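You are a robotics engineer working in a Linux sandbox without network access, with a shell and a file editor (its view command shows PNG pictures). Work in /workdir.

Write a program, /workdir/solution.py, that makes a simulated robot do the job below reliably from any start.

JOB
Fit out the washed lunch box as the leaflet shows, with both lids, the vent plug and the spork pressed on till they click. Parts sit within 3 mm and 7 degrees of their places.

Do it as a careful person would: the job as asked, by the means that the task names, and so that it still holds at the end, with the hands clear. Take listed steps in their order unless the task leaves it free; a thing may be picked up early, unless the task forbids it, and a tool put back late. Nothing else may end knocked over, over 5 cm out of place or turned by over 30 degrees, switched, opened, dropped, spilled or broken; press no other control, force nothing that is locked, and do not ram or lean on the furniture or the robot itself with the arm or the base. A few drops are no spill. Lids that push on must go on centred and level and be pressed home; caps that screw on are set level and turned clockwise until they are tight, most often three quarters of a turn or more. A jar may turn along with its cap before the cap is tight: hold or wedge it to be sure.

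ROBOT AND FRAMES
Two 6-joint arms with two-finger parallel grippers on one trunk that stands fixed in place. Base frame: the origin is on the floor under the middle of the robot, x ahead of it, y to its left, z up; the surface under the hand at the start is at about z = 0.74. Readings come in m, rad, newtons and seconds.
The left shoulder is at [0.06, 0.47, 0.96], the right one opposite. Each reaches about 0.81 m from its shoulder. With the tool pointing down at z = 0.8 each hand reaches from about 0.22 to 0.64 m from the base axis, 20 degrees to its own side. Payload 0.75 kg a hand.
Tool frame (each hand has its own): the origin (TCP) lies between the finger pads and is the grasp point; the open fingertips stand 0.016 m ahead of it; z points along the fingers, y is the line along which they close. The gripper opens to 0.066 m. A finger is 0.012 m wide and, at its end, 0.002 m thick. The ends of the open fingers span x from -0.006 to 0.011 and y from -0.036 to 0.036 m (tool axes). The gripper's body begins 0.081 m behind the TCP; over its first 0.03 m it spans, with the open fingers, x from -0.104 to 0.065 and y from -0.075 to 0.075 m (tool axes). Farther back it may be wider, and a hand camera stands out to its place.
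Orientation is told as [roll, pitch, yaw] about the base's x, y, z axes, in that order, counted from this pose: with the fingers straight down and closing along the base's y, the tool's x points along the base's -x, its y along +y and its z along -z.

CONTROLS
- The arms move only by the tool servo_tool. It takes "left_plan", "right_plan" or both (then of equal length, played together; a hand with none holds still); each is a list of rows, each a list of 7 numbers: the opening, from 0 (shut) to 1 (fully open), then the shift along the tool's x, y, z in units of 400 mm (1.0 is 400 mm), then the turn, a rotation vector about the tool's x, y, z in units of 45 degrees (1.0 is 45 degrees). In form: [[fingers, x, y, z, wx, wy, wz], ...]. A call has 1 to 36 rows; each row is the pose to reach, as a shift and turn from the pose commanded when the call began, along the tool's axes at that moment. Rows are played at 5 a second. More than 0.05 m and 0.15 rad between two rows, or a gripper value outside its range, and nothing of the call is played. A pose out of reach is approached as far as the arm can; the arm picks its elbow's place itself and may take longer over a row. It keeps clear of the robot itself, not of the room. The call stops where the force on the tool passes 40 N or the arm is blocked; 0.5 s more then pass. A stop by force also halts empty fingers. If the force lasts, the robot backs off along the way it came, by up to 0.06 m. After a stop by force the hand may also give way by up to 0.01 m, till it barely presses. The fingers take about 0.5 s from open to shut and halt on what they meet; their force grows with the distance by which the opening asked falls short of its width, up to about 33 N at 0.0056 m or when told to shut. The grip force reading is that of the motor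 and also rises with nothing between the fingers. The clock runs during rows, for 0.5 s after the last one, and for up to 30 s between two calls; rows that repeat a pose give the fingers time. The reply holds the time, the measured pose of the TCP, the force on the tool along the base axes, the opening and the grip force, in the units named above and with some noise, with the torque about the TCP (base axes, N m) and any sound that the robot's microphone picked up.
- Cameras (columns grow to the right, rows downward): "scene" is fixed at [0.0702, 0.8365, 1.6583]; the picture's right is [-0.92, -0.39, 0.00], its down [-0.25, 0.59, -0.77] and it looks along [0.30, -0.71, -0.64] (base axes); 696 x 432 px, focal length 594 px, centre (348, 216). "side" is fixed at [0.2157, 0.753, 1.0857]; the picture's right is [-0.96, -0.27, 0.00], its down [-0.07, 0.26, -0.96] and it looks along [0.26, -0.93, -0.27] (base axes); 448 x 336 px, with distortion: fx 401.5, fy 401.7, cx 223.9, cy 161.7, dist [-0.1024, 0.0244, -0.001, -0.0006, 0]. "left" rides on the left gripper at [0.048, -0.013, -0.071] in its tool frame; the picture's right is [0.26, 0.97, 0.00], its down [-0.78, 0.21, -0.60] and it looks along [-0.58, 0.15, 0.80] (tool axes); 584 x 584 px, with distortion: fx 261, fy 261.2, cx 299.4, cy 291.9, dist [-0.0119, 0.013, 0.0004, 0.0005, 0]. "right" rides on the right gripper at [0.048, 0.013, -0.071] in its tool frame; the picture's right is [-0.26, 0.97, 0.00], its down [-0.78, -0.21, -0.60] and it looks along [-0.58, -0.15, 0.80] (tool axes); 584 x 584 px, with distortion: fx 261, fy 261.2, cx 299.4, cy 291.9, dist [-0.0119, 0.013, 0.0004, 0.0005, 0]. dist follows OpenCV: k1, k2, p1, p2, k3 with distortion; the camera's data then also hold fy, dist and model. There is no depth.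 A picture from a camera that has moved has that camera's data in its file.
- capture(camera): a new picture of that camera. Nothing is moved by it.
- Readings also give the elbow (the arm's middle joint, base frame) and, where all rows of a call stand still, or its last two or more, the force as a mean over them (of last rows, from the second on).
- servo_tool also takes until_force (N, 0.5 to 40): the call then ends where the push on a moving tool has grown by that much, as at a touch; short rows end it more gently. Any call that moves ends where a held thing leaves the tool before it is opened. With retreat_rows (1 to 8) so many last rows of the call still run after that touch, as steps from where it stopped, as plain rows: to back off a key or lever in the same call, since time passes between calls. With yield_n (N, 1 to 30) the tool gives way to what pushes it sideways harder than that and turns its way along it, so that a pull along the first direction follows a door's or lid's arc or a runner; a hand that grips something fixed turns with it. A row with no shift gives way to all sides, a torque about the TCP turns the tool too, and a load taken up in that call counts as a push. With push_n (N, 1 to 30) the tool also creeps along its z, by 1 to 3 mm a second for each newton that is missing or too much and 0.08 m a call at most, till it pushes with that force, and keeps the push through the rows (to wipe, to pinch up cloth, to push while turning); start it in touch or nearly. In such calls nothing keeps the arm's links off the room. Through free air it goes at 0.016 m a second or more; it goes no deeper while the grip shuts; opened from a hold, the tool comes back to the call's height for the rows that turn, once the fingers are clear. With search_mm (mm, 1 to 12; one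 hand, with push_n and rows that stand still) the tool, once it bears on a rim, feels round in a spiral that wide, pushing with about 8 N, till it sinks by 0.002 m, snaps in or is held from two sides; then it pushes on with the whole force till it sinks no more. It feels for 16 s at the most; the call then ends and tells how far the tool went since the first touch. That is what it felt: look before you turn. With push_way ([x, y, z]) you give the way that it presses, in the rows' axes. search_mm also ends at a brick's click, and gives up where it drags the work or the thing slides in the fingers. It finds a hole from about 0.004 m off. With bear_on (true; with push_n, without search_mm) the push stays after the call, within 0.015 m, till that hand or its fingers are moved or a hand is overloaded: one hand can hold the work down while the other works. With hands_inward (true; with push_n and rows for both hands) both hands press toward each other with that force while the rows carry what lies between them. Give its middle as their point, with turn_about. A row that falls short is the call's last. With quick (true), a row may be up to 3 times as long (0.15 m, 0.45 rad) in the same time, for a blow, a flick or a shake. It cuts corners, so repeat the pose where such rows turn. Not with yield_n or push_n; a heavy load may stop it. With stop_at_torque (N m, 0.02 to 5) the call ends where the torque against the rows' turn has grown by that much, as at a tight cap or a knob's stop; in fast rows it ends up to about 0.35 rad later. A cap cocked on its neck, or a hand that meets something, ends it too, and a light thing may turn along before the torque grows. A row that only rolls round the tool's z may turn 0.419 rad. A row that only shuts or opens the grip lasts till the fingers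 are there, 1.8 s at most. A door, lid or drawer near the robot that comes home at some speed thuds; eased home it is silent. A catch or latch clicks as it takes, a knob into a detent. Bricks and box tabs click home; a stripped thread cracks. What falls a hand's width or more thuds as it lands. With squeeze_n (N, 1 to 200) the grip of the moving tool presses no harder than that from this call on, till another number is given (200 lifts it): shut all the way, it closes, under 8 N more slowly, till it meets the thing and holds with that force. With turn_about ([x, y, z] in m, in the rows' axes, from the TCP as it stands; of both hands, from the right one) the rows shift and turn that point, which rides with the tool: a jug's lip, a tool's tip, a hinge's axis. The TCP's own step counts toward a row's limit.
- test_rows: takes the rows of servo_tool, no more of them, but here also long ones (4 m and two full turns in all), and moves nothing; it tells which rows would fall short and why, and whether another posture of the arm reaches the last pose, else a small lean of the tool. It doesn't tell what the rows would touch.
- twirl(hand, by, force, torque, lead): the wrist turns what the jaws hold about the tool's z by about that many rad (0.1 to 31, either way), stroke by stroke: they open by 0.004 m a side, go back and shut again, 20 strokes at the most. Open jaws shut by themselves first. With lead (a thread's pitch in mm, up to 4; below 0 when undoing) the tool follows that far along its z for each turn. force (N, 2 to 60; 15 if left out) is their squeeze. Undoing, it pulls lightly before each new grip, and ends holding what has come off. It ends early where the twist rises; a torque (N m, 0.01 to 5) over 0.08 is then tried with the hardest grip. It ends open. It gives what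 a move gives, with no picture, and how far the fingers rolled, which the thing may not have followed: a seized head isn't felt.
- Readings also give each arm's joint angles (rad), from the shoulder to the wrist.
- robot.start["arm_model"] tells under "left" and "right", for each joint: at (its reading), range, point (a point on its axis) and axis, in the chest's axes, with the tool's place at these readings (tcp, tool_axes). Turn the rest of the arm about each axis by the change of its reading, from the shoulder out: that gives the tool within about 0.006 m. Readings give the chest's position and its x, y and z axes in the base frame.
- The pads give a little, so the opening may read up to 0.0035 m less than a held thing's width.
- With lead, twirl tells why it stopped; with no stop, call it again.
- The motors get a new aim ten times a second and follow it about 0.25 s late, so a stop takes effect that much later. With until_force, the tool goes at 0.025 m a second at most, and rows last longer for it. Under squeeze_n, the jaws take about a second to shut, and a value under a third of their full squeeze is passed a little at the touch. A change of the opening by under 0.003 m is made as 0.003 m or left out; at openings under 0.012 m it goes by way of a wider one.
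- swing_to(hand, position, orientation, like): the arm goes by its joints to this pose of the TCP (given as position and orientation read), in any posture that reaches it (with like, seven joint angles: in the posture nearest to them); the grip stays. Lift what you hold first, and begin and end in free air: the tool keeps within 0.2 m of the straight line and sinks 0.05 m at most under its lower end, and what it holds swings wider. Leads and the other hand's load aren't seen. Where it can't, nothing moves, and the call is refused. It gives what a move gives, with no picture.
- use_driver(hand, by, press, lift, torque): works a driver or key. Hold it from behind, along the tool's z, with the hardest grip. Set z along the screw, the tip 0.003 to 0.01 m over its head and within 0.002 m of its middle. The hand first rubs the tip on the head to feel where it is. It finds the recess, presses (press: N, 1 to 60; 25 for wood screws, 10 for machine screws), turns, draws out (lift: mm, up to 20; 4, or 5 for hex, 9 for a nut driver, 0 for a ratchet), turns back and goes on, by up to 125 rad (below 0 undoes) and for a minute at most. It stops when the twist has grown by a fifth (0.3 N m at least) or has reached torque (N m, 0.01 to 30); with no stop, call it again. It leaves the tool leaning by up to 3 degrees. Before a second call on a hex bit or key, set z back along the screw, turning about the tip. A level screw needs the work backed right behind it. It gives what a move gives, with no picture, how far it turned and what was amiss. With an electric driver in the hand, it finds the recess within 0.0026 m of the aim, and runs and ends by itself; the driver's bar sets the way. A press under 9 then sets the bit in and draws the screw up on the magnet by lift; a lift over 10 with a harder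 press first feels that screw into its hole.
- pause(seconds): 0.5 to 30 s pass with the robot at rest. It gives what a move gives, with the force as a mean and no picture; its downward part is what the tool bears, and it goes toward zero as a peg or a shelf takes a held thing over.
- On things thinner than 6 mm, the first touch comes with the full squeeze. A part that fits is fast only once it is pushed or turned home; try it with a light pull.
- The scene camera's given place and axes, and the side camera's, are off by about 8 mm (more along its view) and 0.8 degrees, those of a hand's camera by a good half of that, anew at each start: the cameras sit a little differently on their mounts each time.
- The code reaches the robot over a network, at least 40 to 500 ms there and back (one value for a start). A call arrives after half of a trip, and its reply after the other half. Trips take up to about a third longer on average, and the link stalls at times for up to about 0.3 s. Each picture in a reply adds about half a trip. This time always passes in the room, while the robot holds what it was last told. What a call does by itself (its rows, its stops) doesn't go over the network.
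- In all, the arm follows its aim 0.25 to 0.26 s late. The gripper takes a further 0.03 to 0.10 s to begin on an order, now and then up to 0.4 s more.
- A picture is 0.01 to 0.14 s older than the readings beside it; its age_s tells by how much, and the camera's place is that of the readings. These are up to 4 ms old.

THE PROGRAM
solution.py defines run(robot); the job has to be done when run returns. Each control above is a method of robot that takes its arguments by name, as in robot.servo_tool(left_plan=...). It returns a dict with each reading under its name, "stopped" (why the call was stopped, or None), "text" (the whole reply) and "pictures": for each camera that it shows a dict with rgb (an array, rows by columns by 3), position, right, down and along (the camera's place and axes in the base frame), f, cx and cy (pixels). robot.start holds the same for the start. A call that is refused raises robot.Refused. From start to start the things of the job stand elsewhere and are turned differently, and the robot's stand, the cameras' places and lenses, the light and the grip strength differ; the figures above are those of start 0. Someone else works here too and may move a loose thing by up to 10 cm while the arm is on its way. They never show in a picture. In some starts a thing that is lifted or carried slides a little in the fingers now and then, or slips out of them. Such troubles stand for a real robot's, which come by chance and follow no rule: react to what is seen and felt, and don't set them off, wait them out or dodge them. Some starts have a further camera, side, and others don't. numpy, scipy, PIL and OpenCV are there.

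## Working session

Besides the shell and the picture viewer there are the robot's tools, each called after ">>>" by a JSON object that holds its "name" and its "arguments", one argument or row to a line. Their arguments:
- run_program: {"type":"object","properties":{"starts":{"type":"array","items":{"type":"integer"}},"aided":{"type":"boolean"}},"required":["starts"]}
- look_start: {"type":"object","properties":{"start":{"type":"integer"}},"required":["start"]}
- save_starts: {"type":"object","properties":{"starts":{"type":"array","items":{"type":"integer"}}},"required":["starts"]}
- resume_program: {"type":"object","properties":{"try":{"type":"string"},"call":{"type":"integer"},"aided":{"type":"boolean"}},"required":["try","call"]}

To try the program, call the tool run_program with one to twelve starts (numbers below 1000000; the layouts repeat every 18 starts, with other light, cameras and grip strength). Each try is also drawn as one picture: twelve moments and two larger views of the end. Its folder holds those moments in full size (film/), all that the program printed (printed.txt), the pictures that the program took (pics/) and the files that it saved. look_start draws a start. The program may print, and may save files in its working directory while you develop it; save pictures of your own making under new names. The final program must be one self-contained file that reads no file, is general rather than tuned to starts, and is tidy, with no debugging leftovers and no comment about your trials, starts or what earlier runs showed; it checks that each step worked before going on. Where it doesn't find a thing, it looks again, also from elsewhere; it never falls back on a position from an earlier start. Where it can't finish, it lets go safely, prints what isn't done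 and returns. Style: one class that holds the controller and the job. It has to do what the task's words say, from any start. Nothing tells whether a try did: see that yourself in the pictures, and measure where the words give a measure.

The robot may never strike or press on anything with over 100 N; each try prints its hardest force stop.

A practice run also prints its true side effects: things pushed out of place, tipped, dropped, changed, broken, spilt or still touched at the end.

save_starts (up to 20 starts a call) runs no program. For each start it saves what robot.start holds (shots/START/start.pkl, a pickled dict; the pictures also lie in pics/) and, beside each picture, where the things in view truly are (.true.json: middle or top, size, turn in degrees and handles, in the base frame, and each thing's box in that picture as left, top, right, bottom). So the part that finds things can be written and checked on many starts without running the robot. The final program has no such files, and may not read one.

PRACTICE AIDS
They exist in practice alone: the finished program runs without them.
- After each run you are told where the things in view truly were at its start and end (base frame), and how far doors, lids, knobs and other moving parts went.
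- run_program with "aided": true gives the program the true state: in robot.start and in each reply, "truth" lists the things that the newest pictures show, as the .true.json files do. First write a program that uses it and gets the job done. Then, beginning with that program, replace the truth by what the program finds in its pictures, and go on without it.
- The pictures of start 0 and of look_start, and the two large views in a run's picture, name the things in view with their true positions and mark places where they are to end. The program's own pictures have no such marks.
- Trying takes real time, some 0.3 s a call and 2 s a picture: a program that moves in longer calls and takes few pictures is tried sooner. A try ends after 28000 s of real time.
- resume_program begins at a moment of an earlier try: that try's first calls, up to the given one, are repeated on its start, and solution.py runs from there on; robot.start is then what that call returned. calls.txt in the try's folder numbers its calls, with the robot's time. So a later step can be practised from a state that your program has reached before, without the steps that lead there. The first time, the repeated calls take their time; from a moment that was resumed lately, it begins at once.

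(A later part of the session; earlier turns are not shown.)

```bash
cd /workdir; cat src/c_core.py | tail -n +271
```

```text
    @staticmethod
    def sample(image, pixels):
        pixels = pixels.astype(np.float32).reshape(len(pixels), -1, 2)
        return cv2.remap(image, pixels, None, cv2.INTER_LINEAR, borderMode=cv2.BORDER_REPLICATE)

    def colour_map(self, view, colour, lenient=False):
        """How well each pixel has this colour, from 0 to 1; lenient takes in shaded and blurred pixels."""
        if view is not self.mapped:
            self.mapped, self.maps = view, {}
        if (colour, lenient) not in self.maps:
            hue, saturation, value = cv2.split(view.hsv)
            if colour == "white":
                around = cv2.morphologyEx(value, cv2.MORPH_OPEN, np.ones((13, 13), np.uint8))
                match = ramp(saturation, 0.33, 0.23) * (1 if lenient else ramp(value / (around + 5), 1.1, 1.4))
            else:
                middle, tolerance, pale, full = COLOURS[colour]
                more, less = (12, 0.7) if lenient else (0, 1)
                match = (ramp(abs((hue - middle + 180) % 360 - 180) - more, 1.3 * tolerance, 0.7 * tolerance)
                         * ramp(saturation, less * pale, less * full) * ramp(saturation * value, 4, 9))
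            self.maps[colour, lenient] = match.astype(np.float32)
        return self.maps[colour, lenient]

    # ------------------------------------------------------------ fitting shapes to pictures

    def outline(self, view, points, seen_from):
        """Points every few pixels along a convex piece's outline, their pixels and outward normals."""
        local = apply(seen_from, points)
        hull = cv2.convexHull(np.float32(1000 * local[:, :2] / np.maximum(local[:, 2:], 0.004)), returnPoints=False)
        corners = points[np.r_[hull[:, 0], hull[0]]]
        length = norm(np.diff(np.clip(self.project(view, apply(seen_from, corners)), -600, 1200), axis=0), axis=1)
        marks = np.r_[0, np.cumsum(length)]
        along = np.arange(1.5, marks[-1], 3.0)
        index = np.searchsorted(marks, along) - 1
        edge = corners[index + 1] - corners[index]
        spots = corners[index] + edge * ((along - marks[index]) / length[index])[:, None]
        pixels = self.project(view, apply(seen_from, spots))
        tangent = self.project(view, apply(seen_from, spots + 0.01 * edge)) - pixels
        normals = tangent[:, ::-1] * (1, -1) / (norm(tangent, axis=1, keepdims=True) + 1e-12)
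        inside = ((pixels > 5) & (pixels < np.array(view.image.shape[1::-1]) - 6)).all(1)
        inside &= apply(seen_from, spots)[:, 2] > 0.01
        return spots[inside], pixels[inside], normals[inside]

    def scene(self):
        """Poses of all things, the held ones too."""
        held = {arm.held: self.tool(hand) @ inv(arm.grip) for hand, arm in self.arms.items() if arm.held}
        things = {**self.where, **held}
        return {**things, **{name: things["box"] @ pose for name, pose in self.fitted.items()}}

    @staticmethod
    def hidden(eye, points, scene):
        """Which points lie behind a solid; a solid does not hide its own surface."""
        behind = np.zeros(len(points), bool)
        for name, pose in scene.items():
            low, high = SHAPES[name].opaque[:, None, 0] - MM, SHAPES[name].opaque[:, None, 1] + MM
            start, ends = apply(inv(pose), eye[None]), apply(inv(pose), points)
            near, far = (low - start) / (ends - start + 1e-12), (high - start) / (ends - start + 1e-12)
            enters, leaves = np.minimum(near, far).max(-1), np.maximum(near, far).min(-1)
            behind |= ((enters < leaves) & (leaves > 0) & (leaves < 1)).any(0)
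        return behind

    def find_edges(self, view, pixels, normals, colour, reach):
        """How far along each normal the colour ends, to a fraction of a pixel; nan where it does not."""
        steps = np.arange(-reach - 3, reach + 3.1, 0.5)
        line = pixels[:, None] + normals[:, None] * steps[:, None]
        profile, offsets, rows = self.sample(view.image, line), steps[6:-6], np.arange(len(pixels))
        closeness = np.exp(-0.5 * (offsets / reach) ** 2)

        def drop(values):
            return values[:, 4:-8] - values[:, 8:-4]

        if colour in COLOURS:
            match = sum(self.sample(self.colour_map(view, colour, lenient), line) for lenient in (False, True))
            score, least = (match[:, 1:-11] + match[:, 3:-9] - match[:, 9:-3] - match[:, 11:-1]) / 2, 0.35
            best = np.argmax(score * closeness, 1)
            contrast = profile[rows, best + 1] - profile[rows, best + 11]
            slope = drop(np.einsum("nkc,nc->nk", profile, contrast - contrast.mean(1, keepdims=True)))
        else:
            shade = profile.mean(-1) + 15
            slope, least = -drop(shade) / shade[:, 6:-6], 0.06
            if colour == "white":
                slope = np.max([-slope, 0.6 * slope, -drop(self.sample(view.hsv[..., 1].copy(), line))], 0)
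            elif colour == "tint":
                slope, least = drop(profile @ (-1, 0.5, 0.5) / shade), 0.012
            score, best = slope, np.argmax(slope * closeness, 1)
        peak = np.argmax(np.where(abs(offsets - offsets[best, None]) < 1.6, slope, -np.inf), 1)
        peak = np.clip(peak, 1, len(offsets) - 2)
        before, top, after = (slope[rows, peak + k] for k in (-1, 0, 1))
        offset = offsets[peak] + 0.5 * np.clip(0.5 * (before - after) / np.minimum(before - 2 * top + after, -1e-9), -1, 1)
        return np.where(score[rows, best] > least, offset, np.nan)

    def match(self, view, pieces, pose, reach, scene):
        """Visible outline points of the pieces, the edges found for them, their normals and pieces.
        A thing of the scene that has no pose is the one that is being fitted; it can hide its own holes."""
        camera = self.camera(view)
        seen_from, found = inv(camera) @ pose, [np.zeros((0, 8))]
        lumps = [apply(seen_from, piece.points) for piece in pieces if not piece.hole]
        body = self.paint(view, lumps).astype(np.float32)
        for number, piece in enumerate(pieces):
            spots, pixels, normals = self.outline(view, piece.points, seen_from)
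            if not piece.colour or not len(spots):
                continue
            screens = {name: pose if own is None else own for name, own in scene.items() if own is not None or piece.hole}
            clear = ~self.hidden(camera[:3, 3], apply(pose, spots), screens)
            if piece.colour != "dark":
                clear &= self.sample(view.fingers, pixels)[:, 0] == 0
            if not piece.hole:
                clear &= self.sample(body, pixels + 2.5 * normals)[:, 0] < 0.5
            spots, pixels, normals = spots[clear], pixels[clear], normals[clear] * (-1 if piece.hole else 1)
            if len(spots):
                edges = pixels + normals * self.find_edges(view, pixels, normals, piece.colour, reach)[:, None]
                found.append(np.c_[spots, edges, normals, np.full(len(spots), number)])
        return np.split(np.vstack(found), [3, 5, 7], axis=1)

    def fit_pieces(self, view, pieces, pose, spread, scene, pivot=None, reaches=(8, 4, 2.5, 2.5)):
        """Refine a pose on the picture's edges. Spread is how far it may be off along and about the
        pivot's axes; a seventh unknown is how far the colour bleeds over the outline. Support is the
        share of the visible outline that agrees with the result."""
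        pivot = flatten(pose) if pivot is None else pivot
        seen_from, inner = inv(self.camera(view)) @ pivot, inv(pivot) @ pose
        step, spread = np.zeros(7), np.r_[spread, BLEEDING]
        for reach in reaches:
            spots, edges, normals, numbers = self.match(view, pieces, pivot @ nudge(step[:6]) @ inner, reach, scene)
            for _ in range(4):
                steps = step + 1e-6 * np.eye(8, 7, -1)
                trials = np.array([seen_from @ nudge(each[:6]) @ inner for each in steps])
                misses = ((self.project(view, apply(trials, spots)) - edges) * normals).sum(-1) + steps[:, 6:]
                miss, slopes = np.nan_to_num(misses[0], nan=99), np.nan_to_num(misses[1:] - misses[0]) / 1e-6
                weight = 1 / (1 + (miss / max(0.7, reach / 3)) ** 2) ** 2
                weight /= 0.25 * max(1, weight.sum() / 60)
                information = slopes * weight @ slopes.T + np.diag(spread ** -2)
                step = step - np.linalg.solve(information, slopes @ (weight * miss) + step / spread ** 2)
                step[6] = np.clip(step[6], -2.5 * BLEEDING, 2.5 * BLEEDING)
        count, covariance = int((abs(miss) < 1.1).sum()), inv(information)[:6, :6]
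        fit = SimpleNamespace(pose=pivot @ nudge(step[:6]) @ inner, covariance=covariance,
                              doubt=np.sqrt(np.diag(covariance)), count=count, support=count / (len(miss) + 2),
                              step=step[:6])
        fit.merit = count * fit.support - 0.25 * np.sum((step / spread) ** 2)
        vars(fit).update(agrees=abs(miss) < 1.1, numbers=numbers[:, 0], edges=edges, bleed=step[6])  #dev
        return fit

    def fit(self, view, name, pose, spread=STANDING, **options):
        """Fit a thing's shape; the ring in the box is not to be seen once the pot stands in it."""
        pieces = SHAPES[name].pieces[:1 if name == "box" and self.fitted else None]
        return self.fit_pieces(view, pieces, pose, spread, {**self.scene(), name: None}, **options)

    def slide_over(self, view, name, pose, radius):
        """Shift a thing's silhouette over the picture; returns the best score and pose."""
        seen_from, pieces = inv(self.camera(view)) @ pose, SHAPES[name].pieces
        colour = pieces[0].colour
        lumps = [apply(seen_from, piece.points) for piece in pieces if not piece.hole and piece.colour == colour]
        body = self.paint(view, lumps)
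        x, y, width, height = cv2.boundingRect(cv2.dilate(body, np.ones((9, 9), np.uint8)))
        if body.sum() < 30:
            return 0, pose
        holes = [apply(seen_from, piece.points) for piece in pieces if piece.hole]
        body = (body & ~self.paint(view, holes))[y:y + height, x:x + width]
        template = (1.7 * body - 0.7 * cv2.dilate(body, np.ones((7, 7), np.uint8))).astype(np.float32)
        centre = pieces[0].points.mean(0, keepdims=True)
        middle = apply(seen_from, centre)
        pad = int(np.clip(radius * view.focal[0] / max(middle[0, 2], 0.03), 3, 80))
        evidence = np.pad((2 * ramp(self.colour_map(view, colour), 0.1, 0.6) - 1) * (1 - view.fingers), pad)
        scores = cv2.matchTemplate(evidence[y:y + height + 2 * pad, x:x + width + 2 * pad], template, cv2.TM_CCORR)
        _, score, _, corner = cv2.minMaxLoc(scores)
        pixel = self.project(view, middle)
        start, end = self.ground(view, np.vstack([pixel, pixel + np.array(corner) - pad]), apply(pose, centre)[0, 2])
        return score / abs(template).sum(), frame(position=end - start) @ pose

    def search(self, view, name, pose, radius, yaws=(0,), spread=STANDING):
        """Fit a thing that may be off by this radius and by these turns."""
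        guesses = [self.slide_over(view, name, pose @ frame(about(2, yaw)), radius) for yaw in yaws]
        best = self.slide_over(view, name, max(guesses, key=lambda guess: guess[0])[1], radius / 3)[1]
        return max((self.fit(view, name, guess, spread) for guess in (pose, best)), key=lambda fit: fit.merit)

    # ------------------------------------------------------------ calibration

    def calibrate_camera(self, views):
        """Tell where the camera sits on its mount from the outlines of the open fingers."""
        arm, opening = self.arms[views[0].hand], views[0].opening
        view = SimpleNamespace(**{**vars(views[0]), "image": np.mean([view.image for view in views], 0)})
        ends = [lump("dark", finger(opening, side, "end")) for side in (-1, 1)]
        shanks = [lump(None, finger(opening, side, "shank")) for side in (-1, 1)]
        seen_from, camera = inv(arm.mount), self.camera(view)
        spots, _, normals = map(np.vstack, zip(*(self.outline(view, end.points, seen_from) for end in ends)))
        spots, normals = spots[spots[:, 2] > -0.018][::2], normals[spots[:, 2] > -0.018][::2]
        shifts = np.mgrid[-8:9, -8:9, -18:19:2].reshape(3, -1).T * MM
        pixels, shade = self.project(view, apply(seen_from, spots) - shifts[:, None]), view.image.mean(-1)
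        contrast = self.sample(shade, pixels + 2.5 * normals) - self.sample(shade, pixels - 2.5 * normals)
        tool = camera @ frame(position=-shifts[np.clip(contrast, -20, 20).mean(1).argmax()]) @ seen_from
        fit = self.fit_pieces(view, ends + shanks, tool, MOUNT_SPREAD, {}, pivot=camera, reaches=(4, 3, 2.5))
        if fit.support > 0.55:
            arm.mount_weight = np.linalg.cholesky(inv(fit.covariance + np.diag(MOUNT_FLOOR ** 2))).T
            arm.mount_seen = arm.errors[9:] = step_of(seen_from @ inv(fit.pose) @ camera)
        for view in views:
            self.mask_fingers(view)

    def note_box(self, view, fit):
        """Keep a good sighting of the box on the table for the calibration."""
        if fit.support > 0.6 and fit.count > 80:
            self.sightings.append(SimpleNamespace(
                hand=view.hand, joints=view.joints, box=inv(self.camera(view)) @ fit.pose,
                doubt=np.hypot(2 * fit.doubt, SIGHTING_FLOOR)))

    def calibrate(self):
        """Find the arms' errors: in every sighting the box stands level on the table, and from one
        sighting to the next it stays where it is, unless somebody has moved it."""
        seen = self.sightings
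        if not seen:
            return
        joints, boxes, doubt = (np.array([getattr(s, key) for s in seen]) for key in ("joints", "box", "doubt"))
        link_doubt = np.hypot(doubt[1:], doubt[:-1])[:, [0, 1, 5]]

        def misses(scaled):
            poses, priors = np.zeros_like(boxes), []
            for hand, errors in zip(HANDS, scaled.reshape(2, -1) * ERROR_SPREAD):
                arm, own = self.arms[hand], np.array([s.hand == hand for s in seen])
                poses[own] = self.true_pose(hand, joints[own], errors) @ arm.mount @ nudge(errors[9:]) @ boxes[own]
                priors += [errors[:9] / ERROR_SPREAD[:9], arm.mount_weight @ (errors[9:] - arm.mount_seen)]
            unlevel = np.c_[poses[:, 2, 3] - TABLE, poses[:, 2, 1], poses[:, 2, 0]] / doubt[:, 2:5]
            moves = inv(poses[:-1]) @ poses[1:]
            moved = np.c_[moves[:, :2, 3], np.sin(2 * yaw_of(moves)) / 2] / link_doubt
            data = np.vstack([unlevel, moved])
            size = norm(data, axis=1, keepdims=True) / softness + 1e-9
            return np.concatenate([(data * np.sqrt(np.log1p(size ** 2)) / size).ravel()] + priors)

        scaled = np.concatenate([self.arms[hand].errors / ERROR_SPREAD for hand in HANDS])
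        for softness in (10, 2):
            scaled = least_squares(misses, scaled, max_nfev=12).x
        for hand, errors in zip(HANDS, scaled.reshape(2, -1) * ERROR_SPREAD):
            self.arms[hand].errors = errors
```

```bash
cd /workdir; cat src/d_survey.py
```

```text
    # ------------------------------------------------------------ finding things

    def patches(self, view, name, height):
        """Where the patches of a thing's colour and size would lie at this height, the largest first."""
        piece = SHAPES[name].pieces[0]
        mask = np.uint8(self.colour_map(view, piece.colour) > 0.5) & (1 - view.fingers)
        _, _, stats, middles = cv2.connectedComponentsWithStats(
            cv2.morphologyEx(mask, cv2.MORPH_CLOSE, np.ones((3, 3), np.uint8)))
        spots = self.ground(view, middles, height)
        scale = view.focal[0] / norm(spots - self.camera(view)[:3, 3], axis=1)
        extent = stats[:, 2:4].max(1) / scale / norm(np.ptp(piece.points, axis=0))
        likely = ((extent > 0.3) & (extent < 1.7) & (stats[:, 4] > 25)
                  & (spots[:, :2] > WORKSPACE[0]).all(1) & (spots[:, :2] < WORKSPACE[1]).all(1))
        return spots[sorted(np.flatnonzero(likely[1:]) + 1, key=lambda k: -stats[k, 4])[:6]]

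    def discover(self, view, name, spread=STANDING):
        """The best fit of an upright thing anywhere in the picture, or None."""
        model, found = SHAPES[name], []
        middle = model.pieces[0].points.mean(0)
        for foot in (self.fitted[name][2, 3],) if name in self.fitted else FEET.get(name, (0,)):
            for x, y, _ in self.patches(view, name, TABLE + foot + middle[2]):
                for flip in (0, np.pi) if model.symmetry == 360 else (0,):
                    pose = level(x, y, TABLE + foot, flip) @ frame(position=-middle * (1, 1, 0))
                    yaws = np.arange(-90, 90, 10) * DEG if model.symmetry else (0,)
                    fit = self.search(view, name, pose, 0.01 + 0.25 * model.size.max(), yaws, spread)
                    if self.credible(name, fit) and self.stands_free(view, name, fit.pose):
                        fit.upright = flatten(fit.pose, TABLE + foot)
                        found.append(fit)
        return max(found, key=lambda fit: fit.merit, default=None)

    @staticmethod
    def credible(name, fit):
        return fit.support > 0.55 and fit.count >= (40 if SHAPES[name].size.max() > 0.1 else 12)

    def stands_free(self, view, name, pose):
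        """Rules out the leaflet's pictures, and the box's ring in place of the pot."""
        if self.leaflet is not None:
            sight = apply(inv(self.leaflet), np.linspace(self.camera(view)[:3, 3], pose[:3, 3], 40))
            if ((sight[:, 0] > LEAFLET_SLOPE * sight[:, 2]) & (abs(sight[:, 1]) < LEAFLET_WIDTH / 2 + 0.015)).any():
                return False
        return name != "pot" or "box" not in self.where or (
            abs(apply(inv(self.where["box"]), pose[None, :3, 3])[0, :2]) > (0.095, 0.06)).any()

    def find_step(self, views, near, far, length):
        """The middle of a straight line across the table, between near and far, behind which it gets brighter."""
        x, y = np.arange(near, far, 0.002), np.arange(-0.5, 0.45, 0.01)
        points = np.stack(np.broadcast_arrays(x[:, None], y, TABLE), -1)
        shades = []
        for view in views:
            pixels = self.project(view, apply(inv(self.camera(view)), points))
            shade = np.log(self.sample(view.hsv[..., 2].copy(), pixels) + 5)
            unseen = ((pixels < 0) | (pixels > view.image.shape[1::-1])).any(-1) | (self.sample(view.fingers, pixels) > 0)
            shade[unseen] = np.nan
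            shades.append(np.clip(shade[4:] - shade[:-4], -0.6, 0.6))
        rise = np.float32(np.nansum(shades, 0) / np.maximum(np.isfinite(shades).sum(0), 1))
        yaws = np.arange(-20, 20.1, 0.5) * DEG
        rows = np.arange(len(rise))[:, None, None] - np.tan(yaws)[:, None] * y / 0.002
        lines = self.sample(rise, np.stack(np.broadcast_arrays(np.arange(len(y)), rows), -1)).reshape(rows.shape)
        scores = np.maximum(lines - 0.15, 0) @ (abs(y[:, None] - y) < length / 2)
        row, turned, middle = np.unravel_index(scores.argmax(), scores.shape)
        return level(x[row + 2] - np.tan(yaws[turned]) * y[middle], y[middle], TABLE, yaws[turned])

    def viewpoint(self, hand, target, distance, roll=0.0, lean=0.0):
        """A pose from which the camera has the target above the fingers in its picture."""
        toward = np.arctan2(*(target - SHOULDER[hand])[1::-1])
        rolls, leans = np.mgrid[-150:151:15, -10:61:5].reshape(2, -1) * DEG
        poses = (frame(pointing(toward + rolls, leans, toward), target)
                 @ frame(position=(0.14 * distance - 0.048, 0, 0.071 - distance)))
        cost = abs(leans - lean) + 0.4 * abs(rolls - roll) + 30 * np.maximum(0, SAFE_HEIGHT - 0.04 - poses[:, 2, 3])
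        cost += 10 * (self.slack(hand, poses) < 0.02) + 10 * (self.gap_to_leaflet(poses) < 0.02)
        return poses[cost.argmin()]

    def gap_to_leaflet(self, poses):
        if self.leaflet is None:
            return np.ones(poses.shape[:-2])
        points = apply(inv(self.leaflet) @ poses, GRIPPER_BODY)
        return np.maximum(LEAFLET_SLOPE * points[..., 2] - points[..., 0],
                          abs(points[..., 1]) - LEAFLET_WIDTH / 2 - 0.015).min(-1)

    def look_at(self, hand, target, distance, **options):
        self.travel(hand, self.viewpoint(hand, np.asarray(target), distance, **options))
        return self.look(hand)

    def make_way(self, hand):
        """Park the other hand."""
        other = HANDS[hand == "left"]
        if norm(self.arms[other].goal[:3, 3] - PARKED[other][:3, 3]) > 0.02:
            self.transfer(other, PARKED[other])

    def travel(self, hand, goal):
        self.make_way(hand)
        self.transfer(hand, goal)

    def transfer(self, hand, goal):
        """Go to a pose over the top of everything."""
        start = self.arms[hand].goal
        poses = [raised(pose, SAFE_HEIGHT - pose[2, 3]) for pose in (start, goal) if pose[2, 3] < SAFE_HEIGHT - 0.005]
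        self.move(hand, *(self.within_reach(hand, pose) for pose in poses + [goal]))

    def within_reach(self, hand, pose):
        """The pose, drawn toward the shoulder or pushed away from it as far as the joints demand."""
        inward = (SHOULDER[hand] - pose[:3, 3]) * (1, 1, 0)
        shares = np.outer(np.linspace(0, 0.25, 51), (1, -1)).ravel()
        poses = frame(position=np.outer(shares, inward)) @ pose
        return poses[np.argmax(self.slack(hand, poses) > 0)]

    @staticmethod
    def nearer_hand(spot):
        return min(HANDS, key=lambda hand: norm(spot - SHOULDER[hand]))

    def overview(self, hand, roll=0, lean=15):
        """Pictures of the hand's half of the table."""
        side = np.sign(SHOULDER[hand][1])
        for x, y, own_roll in ((0.35, 0.32, 30), (0.54, 0.3, 15), (0.54, 0.06, 30), (0.35, 0.06, 45)):
            yield self.look_at(hand, (x, side * y, TABLE), 0.36, roll=side * (own_roll + roll) * DEG, lean=lean * DEG)

    def sweep(self, spot=None):
        """Pictures of a spot, and then of the whole table from ever other sides."""
        if spot is not None:
            for roll in (0, 100, -100):
                yield self.look_at(self.nearer_hand(spot), spot, 0.3, roll=roll * DEG)
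        for roll, lean in ((0, 15), (-120, 0), (100, 30)):
            for hand in HANDS:
                yield from self.overview(hand, roll, lean)

    def survey(self):
        """Calibrate both arms on the box, and find everything on the table."""
        views = []
        for hand in HANDS:
            self.transfer(hand, PARKED[hand])
            self.set_opening(hand, FULL_OPENING)
        for hand in HANDS[::-1]:
            views += self.overview(hand)
            self.calibrate_camera(views[-4:])
        for view in views:
            self.sight_box(view)
        if "box" not in self.where and not any(self.sight_box(view) for view in self.sweep()):
            raise RuntimeError("the box is not to be found")
        close = []
        for hand in HANDS:
            for roll, lean, distance in CALIBRATION_VIEWS:
                close.append(self.look_at(hand, self.where["box"][:3, 3] + (0, 0, 0.03), distance,
                                          roll=roll * DEG, lean=lean * DEG))
                self.sight_box(close[-1])
        self.table_edge = self.find_step(views + close, 0.1, 0.34, 0.75)
        self.leaflet = self.find_step(views + close, 0.56, 0.82, LEAFLET_WIDTH)
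        for name in (*SEATS, "rack"):
            fits = [fit for fit in (self.discover(view, name) for view in views) if fit]
            if fits:
                self.lay(name, max(fits, key=lambda fit: fit.merit).upright)
        for name in SEATS:
            if name not in self.where:
                self.locate(name)

    def record(self, name, pose):
        """Note where a thing was found; a fitted one tells where the box is."""
        if name in self.fitted:
            self.where["box"] = pose @ inv(self.fitted[name])
        else:
            self.where[name] = pose

    def lay(self, name, pose):
        """Note where a thing is, and that this is how it rests."""
        self.lying[name] = inv(flatten(pose, TABLE)) @ pose
        self.record(name, pose)
        if name in RIGHTING:
            self.handling[name] = (RIGHTING if lean_of(pose) > 25 * DEG else HANDLING)[name]

    def has_fallen(self, name):
        return self.handling[name] is RIGHTING.get(name)

    def at_rest(self, name):
        """A thing's last known place, at the height and with the tilt at which it rests."""
        lying = self.fitted[name] if name in self.fitted else self.lying.get(name, np.eye(4))
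        return flatten(self.scene()[name] @ inv(lying), TABLE) @ lying

    def sight_box(self, view):
        fit = self.search(view, "box", self.where["box"], 0.04, spread=LOOSE) if "box" in self.where else None
        if fit:
            flipped = self.fit(view, "box", fit.pose @ frame(about(2, np.pi)), LOOSE, reaches=(3, 2.5))
            fit = flipped if flipped.count > fit.count + 8 else fit
        if not fit or not self.credible("box", fit):
            fit = self.discover(view, "box", LOOSE)
        if fit:
            seen = inv(self.camera(view)) @ fit.pose
            self.note_box(view, fit)
            self.calibrate()
            self.where["box"] = flatten(self.camera(view) @ seen, TABLE)
        return fit is not None

    def inspect(self, name):
        """Look at a thing from close by, and tell its ends apart."""
        target = self.scene()[name][:3, 3]
        view = self.look_at(self.nearer_hand(target), target + (0, 0, 0.02),
                            0.1 + 0.55 * max(SHAPES[name].size.max(), 0.09))
        fit = self.discover(view, name) if len(FEET.get(name, ())) > 1 else None
        if fit:
            self.lay(name, fit.upright)
        if not self.track(view, name, 0.03):
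            return False
        if name in SEATS and name not in self.fitted:
            self.turned_round(view, name)
        return True

    def triangulate(self, views, name, spot):
        """Where the rays through the patches of a thing's colour near this spot meet, or None."""
        across, eyes = [], []
        for view in views:
            spots, eye = self.patches(view, name, spot[2]), self.camera(view)[:3, 3]
            for near in spots[norm(spots - spot, axis=1) < 0.07][:1]:
                across.append(np.eye(3) - np.outer(near - eye, near - eye) / norm(near - eye) ** 2)
                eyes.append(across[-1] @ eye)
        return np.linalg.solve(sum(across), sum(eyes)) if len(eyes) > 1 else None

    def settled(self, name, pose):
        """A measured pose, made exact where the part rests squarely, and how far it was off what it rests on."""
        model = SHAPES[name]
        middle = frame(position=model.pieces[0].points.mean(0))
        if not model.symmetry:
            pose = pose @ frame(about(2, -np.arctan2(pose[2, 0], pose[2, 1])))
        tipped = frame(about(0, np.round(np.arctan2(pose[2, 1], pose[2, 2]) * 2 / np.pi) * np.pi / 2))
        carrier = pose @ middle @ inv(tipped)
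        if lean_of(carrier) < (3.5 if model.symmetry else 14) * DEG:
            pose = flatten(carrier) @ tipped @ inv(middle)
        tops = [TABLE]
        for other, place in self.others(name).items():
            spot = (inv(place) @ carrier)[:2, 3]
            tops += [place[2, 3] + high[2] for low, high in SHAPES[other].solids
                     if (low[:2] < spot).all() and (spot < high[:2]).all()]
        lowest = min(apply(pose, piece.points)[:, 2].min() for piece in model.pieces)
        gap = min(lowest - np.array(tops), key=abs)
        return raised(pose, -gap) if gap < (3 if model.symmetry else 7) * MM else pose, abs(gap)

    def low_viewpoint(self, hand, name, spot):
        """A pose with room round it from which the camera sees a spot as much from the side as may be."""
        tools, opening, scene = frame(position=spot) @ LOW_VIEWS, self.arms[hand].opening, self.others(name)
        cost = self.access(hand, tools, LIFT, opening, scene) + 100 * LOW_VIEWS[:, 2, 3]
        cost[self.clearance(tools, *gripper(opening), scene) < 0.015] = np.inf
        return tools[cost.argmin()] if np.isfinite(cost.min()) else self.viewpoint(hand, spot, 0.18, lean=30 * DEG)

    def study(self, name, spot):
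        """Look from three sides how a part lies that may have fallen over; tells whether it is there."""
        hand = self.nearer_hand(spot)
        aside = np.cross(spot - SHOULDER[hand], (0, 0, 1))
        views = [self.look_at(hand, spot + shift * aside / norm(aside), 0.18) for shift in (-0.08, 0.08)]
        self.travel(hand, self.low_viewpoint(hand, name, spot))
        views.append(self.look(hand))
        return self.judge(name, spot, views)  #dev

    def judge(self, name, spot, views):  #dev
        centre = self.triangulate(views, name, spot)
        if centre is None:
            return False
        middle = frame(position=SHAPES[name].pieces[0].points.mean(0))
        tilts = np.arange(0, 360 if SHAPES[name].symmetry == 360 else 181, 30) * DEG
        guesses = frame(about(2, np.arange(0, 360, 15) * DEG) @ about(0, tilts)[:, None], centre) @ inv(middle)
        scores = sum(np.array([[self.slide_over(view, name, guess, 0.006)[0] for guess in row] for row in guesses])
                     for view in views)
        poses, fits = guesses[np.arange(len(tilts)), scores.argmax(1)], []
        for angle, reaches in ((10, (8, 4, 2.5)), (4, (4, 2.5)), (1.5, (3, 2.5))):
            spread = np.r_[2 * MM, 2 * MM, 0.04 * SHAPES[name].size.max(), np.full(3, angle * DEG)]
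            for view in views:
                poses = [self.slide_over(view, name, pose, 0.005)[1] for pose in poses]
                fits.append([self.fit(view, name, pose, spread, pivot=flatten(pose @ middle), reaches=reaches)
                             for pose in poses])
                poses = [fit.pose for fit in fits[-1]]
        last = np.array(fits[-len(views):]).T
        rests, gaps = zip(*(self.settled(name, pose) for pose in poses))
        merits = [sum(fit.merit for fit in each) * (1 - 15 * min(gap, 0.01)) for each, gap in zip(last, gaps)]
        best = np.argmax(merits)
        self.verdicts = [(round(m), round(lean_of(p) / DEG), round(lean_of(r) / DEG), round(g / MM), [round(f.support, 2) for f in each]) for m, p, r, each, g in sorted(zip(merits, poses, rests, last, gaps), key=lambda e: -e[0])]  #dev
        self.note("study", name, centre, self.verdicts[:4])  #dev
        if sum(self.credible(name, fit) for fit in last[best]) < 2:
            return False
        self.lay(name, rests[best])
        return self.has_fallen(name) or self.inspect(name)

    def locate(self, name):
        """Make sure where a thing is; search for it if it is not where it was last seen."""
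        last, wary = self.scene().get(name), name in RIGHTING and name in self.handled
        if last is not None and not wary and self.inspect(name):
            return
        studied = []
        for view in self.sweep(None if last is None else last[:3, 3]):
            fit = None if wary else self.discover(view, name)
            if fit:
                self.lay(name, fit.upright)
                if self.inspect(name):
                    return
            for spot in self.patches(view, name, TABLE + 0.015) if wary else ():
                if self.stands_free(view, name, frame(position=spot)) and all(norm(spot - old) > 0.02 for old in studied):
                    studied.append(spot)
                    if self.study(name, spot):
                        return
        self.handled.add(name)
        raise RuntimeError(f"the {name} is not to be found")
```

```bash
cd /workdir; cat src/e_plan.py
```

```text
    # ------------------------------------------------------------ planning

    @staticmethod
    def clearance(poses, points, room, scene):
        """How far points that need this room stay from the things when they come down to these poses."""
        least = (apply(poses, points)[..., 2] - room).min(-1) - TABLE + 0.002
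        for name, pose in scene.items():
            if norm(poses[..., :2, 3] - pose[:2, 3], axis=-1).min() > 0.28:
                continue
            local = np.float32(apply(inv(pose) @ poses, points))
            for low, high in SHAPES[name].solids:
                radius = 0 if SHAPES[name].symmetry else high[0]
                x, y = (abs(local[..., k] - (low[k] + high[k]) / 2) - (high[k] - low[k]) / 2 + radius for k in (0, 1))
                beside = np.hypot(np.maximum(x, 0), np.maximum(y, 0)) + np.minimum(np.maximum(x, y), 0) - radius
                least = np.minimum(least, (np.maximum(beside, local[..., 2] - high[2]) - room).min(-1))
        return least

    def crowding(self, poses, opening, scene):
        gap = self.clearance(poses, *gripper(opening), scene)
        return np.where(gap > 0.5 * MM, 3 * ramp(gap, 6 * MM, 0) ** 2, np.inf)

    def strain(self, hand, poses, lift, grips=np.eye(4)):
        """Cost of tool poses, or of grips on things at these poses, and of lifting from them:
        a stretched arm and a leaning tool are clumsy."""
        wrist = (poses[..., :3, :] @ (grips @ (0, 0, -WRIST_TO_TOOL, 1))[..., None])[..., 0]
        wrist -= SHOULDER[hand] + self.arms[hand].errors[6:9]
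        stretch = np.maximum(norm(wrist, axis=-1), norm(wrist + (0, 0, lift), axis=-1))
        slant, down = ((poses[..., 2, :] * grips[..., axis]).sum(-1) for axis in (1, 2))
        cost = (np.maximum(stretch - 0.56, 0) / 0.015) ** 2 + 12 * (1 + down) + 200 * slant ** 2
        return np.where((stretch < 0.6) & (down < -0.55) & (abs(slant) < 0.66), cost, np.inf)

    def access(self, hand, tools, lift, opening, scene):
        """Cost of coming down to these tool poses."""
        cost = self.strain(hand, tools, lift)
        near = np.isfinite(cost)
        if near.any():
            tools = tools[near]
            joints = self.joints_for(hand, np.array([tools, raised(tools, lift)]))
            free = ((joints > JOINT_LOW) & (joints < JOINT_HIGH)).all((0, 2)) & (self.gap_to_leaflet(tools) > 0.012)
            cost[near] += np.where(free, 0.08 * joints[0, :, 5] ** 2 + self.crowding(tools, opening, scene), np.inf)
        return cost

    def others(self, name):
        return {other: pose for other, pose in self.scene().items() if other != name}

    def grips_at(self, name, pose):
        """Tool poses of each grip on each of a thing's equal turns."""
        return (pose @ SHAPES[name].turns)[:, None] @ self.handling[name].grips

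    def pick_cost(self, hand, name):
        """Cost of each grip; of slanting fingers the lower one comes to rest first."""
        how, tools = self.handling[name], self.grips_at(name, self.where[name])
        tools[..., 2, 3] += abs(tools[..., 2, 1]) * how.gap / 2
        return self.access(hand, tools, LIFT, how.width + how.gap, self.others(name))

    def put_cost(self, hand, name, target, lift):
        how = self.handling[name]
        return self.access(hand, self.grips_at(name, target), lift, how.width + how.release, self.others(name))

    def plan(self, name, target, lift, picks):
        """The best way to take a thing to the target with one grip, or None."""
        plans = []
        for hand, pick in picks.items():
            if np.isfinite(pick).any():
                put = self.put_cost(hand, name, target, lift)
                costs = pick.min(0) + put.min(0)
                best, turns = costs.argmin(), SHAPES[name].turns
                plans.append(SimpleNamespace(
                    hand=hand, cost=costs[best], grip=self.handling[name].grips[best],
                    source=self.where[name] @ turns[pick[:, best].argmin()], turn=turns[put[:, best].argmin()]))
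        return min((plan for plan in plans if np.isfinite(plan.cost)), key=lambda plan: plan.cost, default=None)

    def meeting_cost(self, hand, grips):
        """Cost of each grip at each place where the hands can meet: the tool leans toward the other
        hand, and the joints keep off their limits, also when it draws back."""
        tools = MEETINGS @ grips[:, None]
        joints = self.joints_for(hand, np.array([tools, tools @ frame(position=(0, 0, -0.07))]))
        slack = np.minimum(joints - JOINT_LOW, JOINT_HIGH - joints).min((0, -1))
        leaning = (tools[..., 2, 2] < -0.5) & (tools[..., 1, 2] * np.sign(SHOULDER[hand][1]) < -0.4)
        return np.where(leaning & (slack > 0.05), 3 * ramp(slack, 0.4, 0) ** 2 + 0.3 * joints[0, ..., 3] ** 2, np.inf)

    def plan_passing(self, name):
        """The best way to take a fallen divider by its edges and pass it to the hand that fits it, or None."""
        place, upright, plans = SEATS[name], copy(self), []
        upright.handling = HANDLING
        turns, edges, faces = SHAPES[name].turns, self.handling[name].grips, HANDLING[name].grips
        for giver, taker in (HANDS, HANDS[::-1]):
            pick = self.pick_cost(giver, name)[0] + 8 * edges[:, 0, 2] ** 2
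            put = upright.put_cost(taker, name, raised(self.seat_pose(name), place.drop), place.stops[0] - place.drop)
            givings, takings = np.argsort(pick)[:40], np.argsort(put.min(0))[:16]
            giving = pick[givings, None] + self.meeting_cost(giver, edges[givings])
            for turned in turns:
                costs = giving[:, None] + put.min(0)[takings, None] + self.meeting_cost(taker, turned @ faces[takings])
                for index in np.argsort(costs.min(-1), axis=None)[:np.isfinite(costs.min(-1)).sum()]:
                    given, taken = divmod(index, len(takings))
                    if gap_between(edges[givings[given]], turned @ faces[takings[taken]]) > 0.008:
                        plans.append(SimpleNamespace(
                            hand=giver, cost=costs[given, taken].min(), grip=edges[givings[given]],
                            source=self.where[name], meeting=MEETINGS[costs[given, taken].argmin()], taker=taker,
                            turned=turned, new_grip=faces[takings[taken]], turn=turns[put[:, takings[taken]].argmin()]))
                        break
        return min(plans, key=lambda plan: plan.cost, default=None)

    def plan_fitting(self, name):
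        if name in DIVIDERS and self.has_fallen(name):
            return self.plan_passing(name)
        place = SEATS[name]
        return self.plan(name, raised(self.seat_pose(name), place.drop), place.stops[0] - place.drop, self.picks(name))

    def picks(self, name):
        return {hand: self.pick_cost(hand, name) for hand in HANDS}

    def seat_pose(self, name, box=None):
        """Where a part belongs, with the box where it is or at these poses."""
        host = SEATS[name].host
        if host == "box":
            return (self.where["box"] if box is None else box) @ SEATS[name].pose
        return (self.scene()[host] if box is None else self.seat_pose(host, box)) @ SEATS[name].pose

    @staticmethod
    def apart(name, poses, other, pose):
        """Gap between the footprints of two things, at least."""
        offset = inv(pose) @ poses
        turned, shift = offset[..., :2, :2], offset[..., :2, 3]
        own, theirs = SHAPES[name].size[:2] / 2, SHAPES[other].size[:2] / 2
        along_theirs = abs(shift) - theirs - (abs(turned) @ own if SHAPES[name].symmetry else own)
        along_own = (abs(np.einsum("...ij,...i->...j", turned, shift)) - own
                     - (theirs @ abs(turned) if SHAPES[other].symmetry else theirs))
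        return np.maximum(along_theirs, along_own).max(-1)

    def table_spots(self, name, pitch, half_width, yaws):
        """Poses at which a thing stands well on the table and short of the leaflet."""
        x, y, yaw = (values.ravel() for values in np.meshgrid(
            np.arange(0.24, 0.6, pitch), np.arange(-half_width, half_width, pitch), yaws))
        poses = level(x, y, TABLE, yaw)
        corners = grid((-500, 500), (-500, 500), 0) * SHAPES[name].size
        return poses[(apply(inv(self.table_edge) @ poses, corners)[..., 0].min(-1) > 0.012)
                     & (apply(inv(self.leaflet) @ poses, corners)[..., 0].max(-1) < -0.03)]

    def reach_cost(self, hand, name, poses, lift, crowding=0):
        """Cost of each grip at each of many poses, by the arm's reach alone."""
        grips = SHAPES[name].turns[:, None] @ self.handling[name].grips
        return np.concatenate([(self.strain(hand, batch[:, None, None], lift, grips) + crowding).min(1)
                               for batch in np.array_split(poses, 1 + len(poses) // 200)])

    def fitting_cost(self, name, boxes):
        """Cost of fitting a part with the box at each of these poses; a small part may be put down on the way."""
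        order = list(SEATS)
        home = level(0, 0)
        scene = {"box": home, **{part: self.seat_pose(part, home) for part in order[:order.index(name)]}}
        tools = self.grips_at(name, raised(self.seat_pose(name, home), SEATS[name].drop))
        crowding = self.crowding(tools, self.handling[name].width + self.handling[name].release, scene)
        picks = np.array([pick.min(0) for pick in self.picks(name).values()])[:, None]
        puts = np.array([self.reach_cost(hand, name, self.seat_pose(name, boxes), SEATS[name].stops[0], crowding)
                         for hand in HANDS])
        detour = 4 + min(picks.min(), 10) if name in SMALL_PARTS else 30
        return np.minimum((picks + puts).min((0, 2)), np.minimum(detour + puts.min((0, 2)), 60))

    def rehearse(self, box, in_the_way):
        """Cost of the rest of the job with the box at this pose, with all obstacles and joint limits."""
        future, cost = copy(self), 0
        future.where = {name: pose for name, pose in {**self.where, "box": box}.items() if name not in in_the_way}
        future.fitted = dict(self.fitted)
        for name in (name for name in SEATS if name not in self.fitted):
            place, seat = SEATS[name], future.seat_pose(name)
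            puts = np.array([future.put_cost(hand, name, raised(seat, place.drop), place.stops[0] - place.drop).min(0)
                             for hand in HANDS])
            picks = np.zeros_like(puts) if name in in_the_way else np.array([pick.min(0) for pick in future.picks(name).values()])
            detour = 4 + picks.min() + puts.min() if name in SMALL_PARTS else np.inf
            cost += min((picks + puts).min(), detour, 60)
            future.fitted[name] = inv(box) @ seat
            future.where.pop(name, None)
        return cost

    def work_place(self):
        """Where the box should stand for the arms to reach what is left to do, and the parts in the way."""
        boxes = self.table_spots("box", 0.012, 0.13, np.arange(0, 360, 15) * DEG)
        boxes = np.concatenate([[self.where["box"]], boxes[boxes[:, 0, 3] < 0.5]])
        blocks = {name: self.apart("box", boxes, name, pose) < ROOM.get(name, 0.025)
                  for name, pose in self.where.items() if name != "box"}
        picks = self.picks("box")
        moving = 3 + sum(np.where(block, 4 if name in SMALL_PARTS else np.inf, 0) for name, block in blocks.items())
        moving[0] = 0
        free = np.flatnonzero(np.isfinite(moving))
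        cost = moving[free] + sum(self.fitting_cost(name, boxes[free]) for name in SEATS if name not in self.fitted)
        cost[1:] += np.min([(pick.min(0) + self.reach_cost(hand, "box", boxes[free[1:]], LIFT)).min(1)
                            for hand, pick in picks.items()], 0) / 2
        rehearsed = {}
        while len(rehearsed) < 30 and free[cost.argmin()] not in rehearsed:
            index = free[cost.argmin()]
            in_the_way = [name for name, block in blocks.items() if index and block[index]]
            plan = self.plan("box", boxes[index], LIFT, picks) if index else SimpleNamespace(cost=0)
            exact = moving[index] + plan.cost / 2 + self.rehearse(boxes[index], in_the_way) if plan else 500
            offsets = inv(boxes[index]) @ boxes[free]
            alike = (norm(offsets[:, :2, 3], axis=1) < 0.03) & (abs(yaw_of(offsets)) < 5 * DEG)
            cost[alike] = np.maximum(cost[alike], exact + 0.01 * (free[alike] != index))
            rehearsed[index] = exact, boxes[index] if index else None, in_the_way
        return min(rehearsed.values(), key=lambda entry: entry[0])[1:]

    def free_spots(self, name, box, span):
        """Poses on the table, turned by up to the span, that are clear of everything, and how cramped they are."""
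        spots = self.table_spots(name, 0.02, 0.34, np.arange(0, span or 1, 30) * DEG)
        scene = list(self.others(name).items()) + [("box", box)]
        gap = np.min([self.apart(name, spots, other, pose) for other, pose in scene], 0)
        return spots[gap > 0.028], 3 * ramp(gap[gap > 0.028], 0.06, 0.028)

    def resting_place(self, name, box):
        """A free spot to which a small part can be taken, and from which it can be fitted."""
        spots, cost = self.free_spots(name, box, SHAPES[name].symmetry)
        picks, seat = self.picks(name), self.seat_pose(name, box)[None]
        rests = {hand: self.reach_cost(hand, name, spots, LIFT) for hand in HANDS}
        cost += np.min([(picks[hand].min(0) + rests[hand]).min(1) for hand in HANDS], 0)
        tidy = 10 * ramp(-self.handling[name].grips[:, 2, 2], np.cos(15 * DEG), np.cos(40 * DEG))
        onward = [(rests[hand] + tidy + self.reach_cost(hand, name, seat, SEATS[name].stops[0])).min(1) for hand in HANDS]
        cost += np.minimum(np.min(onward, 0), 20) + 3 * norm(spots[:, :2, 3] - self.scene()[name][:2, 3], axis=1)
        for spot in spots[np.argsort(cost)[:20]]:
            plan = self.plan(name, spot, LIFT, picks)
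            if plan:
                return spot, plan
        return None, None

    def supposing(self, name, pose):
        """A copy of the job in which a part lies at this pose."""
        future = copy(self)
        future.where, future.lying, future.handling = dict(self.where), dict(self.lying), dict(self.handling)
        future.lay(name, pose)
        return future

    def prospect(self, name, spot):
        """Cost of going on with a part from this spot: of fitting it, or of taking it to stand it up."""
        future = self.supposing(name, spot)
        if future.has_fallen(name) and name not in DIVIDERS:
            from_the_top = future.handling[name].grips[:, 2, 2] < -0.6
            return min(pick[:, from_the_top].min() for pick in future.picks(name).values())
        plan = future.plan_fitting(name)
        return min(plan.cost, 20) if plan else np.inf if name in DIVIDERS else 20

    def righting_place(self, name, box):
        """A free spot on which a fallen part can be stood up, or else be laid handily for going on."""
        picks = self.picks(name)
        for tilts in ((90, -90),) if name in DIVIDERS else ((0,), (90,)):
            spots, cost = self.free_spots(name, box, 360 if tilts[0] else SHAPES[name].symmetry)
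            spots = np.concatenate([spots @ resting(name, tilt * DEG) for tilt in tilts])
            cost = np.tile(cost, len(tilts)) + 10 * np.maximum(0.34 - spots[:, 0, 3], 0)
            reach = np.min([(picks[hand].min(0) + self.reach_cost(hand, name, spots, LIFT)).min(1) for hand in HANDS], 0)
            order = np.argsort(cost + reach)[:np.isfinite(reach).sum()]
            options = []
            for index in order[np.unique(np.geomspace(1, len(order), 120).astype(int)) - 1] if len(order) else ():
                plan = self.plan(name, spots[index], LIFT, picks)
                total = cost[index] + plan.cost + self.prospect(name, spots[index]) if plan else np.inf
                if np.isfinite(total):
                    options.append((total, spots[index], plan))
            if options:
                return min(options, key=lambda option: option[0])[1:]
        return None, None

    def plan_shoving(self, name):
        """How to push a part that cannot be gripped to where that is easier, along one of its axes; or None."""
        pose, scene, plans = self.where[name], self.others(name), []
        low, high = SHAPES[name].solids[:, 0].min(0), SHAPES[name].solids[:, 1].max(0)
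        body = grid(*np.linspace(*SHAPES[name].solids[0], 12).T / MM)
        corners, middle = apply(pose, block(*np.c_[low, high] / MM)), apply(pose, body).mean(0)
        leans, towards = np.mgrid[0:46:15, 0:360:45].reshape(2, -1) * DEG
        for way in yaw_of(pose) + np.arange(4) * np.pi / 2:
            along = about(2, way)[:, 0]
            shifts = frame(position=np.outer(np.linspace(0, SHOVE, 5), along))
            gaps = self.clearance(shifts @ pose, body, 0, scene)
            if gaps.min() < min(gaps[0], 0) - 0.002 or apply(inv(self.table_edge) @ shifts[-1], middle[None])[0, 0] < 0.04:
                continue
            tip = middle + along * (((corners - middle) @ along).min() - 0.008)
            tip[2] = max(middle[2] - 0.006, apply(pose, body)[:, 2].min() + 0.003)
            tools = np.concatenate([frame(pointing(way + yaw, leans, towards), tip) for yaw in (-np.pi / 2, np.pi / 2)])
            tools = tools @ frame(position=-PAD)
            after = min(30, *(pick.min() for pick in self.supposing(name, shifts[-1] @ pose).picks(name).values()))
            for hand in HANDS:
                costs = (self.access(hand, tools, LIFT, 0, self.scene())
                         + self.access(hand, shifts[1:, None] @ tools, LIFT, 0, scene).max(0))
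                plans.append(SimpleNamespace(
                    hand=hand, start=tools[costs.argmin()], shifts=shifts[1:], sink=tip[2] - middle[2] + 0.006,
                    cost=0.1 * costs.min() + after + 100 * norm(middle + SHOVE * along - SHOULDER[hand])))
        return min((plan for plan in plans if np.isfinite(plan.cost)), key=lambda plan: plan.cost, default=None)

    def racked(self):
        return [name for name in DIVIDERS if name in self.where and name not in self.handled]

    def rack_cost(self, shift):
        """Cost of taking the dividers out of the rack if it were shifted so."""
        racked = {name: shift @ self.where[name] for name in self.racked()}
        scene, cost = {**self.scene(), **racked, "rack": shift @ self.where["rack"]}, 0
        for name, pose in racked.items():
            how, others = self.handling[name], {other: scene[other] for other in scene if other != name}
            cost += min(40, *(self.access(hand, self.grips_at(name, pose), LIFT, how.width + how.gap, others).min()
                              for hand in HANDS))
        return cost

    def plan_towing(self):
        """How to draw the rack a little nearer by one of its dividers, or None if that gains nothing."""
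        plans, still = [], self.rack_cost(np.eye(4))
        around = {name: pose for name, pose in self.where.items() if name not in (*self.racked(), "rack")}
        name = min(self.racked(), key=lambda name: self.where[name][0, 3])
        pose, how = self.where[name], self.handling[name]
        tilts = np.arange(-8, 9, 2) * DEG
        tools = (self.grips_at(name, pose).reshape(-1, 1, 4, 4) @ frame(position=PAD) @ frame(about(0, tilts))
                 @ frame(position=-PAD))
        picks = {hand: (self.access(hand, tools, LIFT, how.width + how.gap, self.others(name)) + 200 * tilts ** 2).ravel()
                 for hand in HANDS}
        tools = tools.reshape(-1, 4, 4)
        for way, yaw in np.mgrid[-40:41:10, -21:22:7].reshape(2, -1).T * (MM, DEG):
            shift = pose @ level(0, way, 0, yaw) @ inv(pose)
            rack = shift @ self.where["rack"]
            offset = inv(self.rack_home) @ rack
            if (norm(offset[:2, 3]) > 0.042 or abs(yaw_of(offset)) > 22 * DEG or rack[0, 3] > self.where["rack"][0, 3]
                    or any(self.apart("rack", rack, other, place) < 0.008 for other, place in around.items())):
                continue
            gain = still - self.rack_cost(shift) - 20 * abs(way) - 2 * abs(yaw)
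            for hand, pick in picks.items() if gain > 3 else ():
                costs = pick + self.access(hand, shift @ tools, LIFT, how.width + how.gap, around)
                plans.append(SimpleNamespace(hand=hand, name=name, grip=inv(pose) @ tools[costs.argmin()],
                                             way=way, yaw=yaw, cost=0.2 * costs.min() - gain))
        return min((plan for plan in plans if plan.cost < 0), key=lambda plan: plan.cost, default=None)
```

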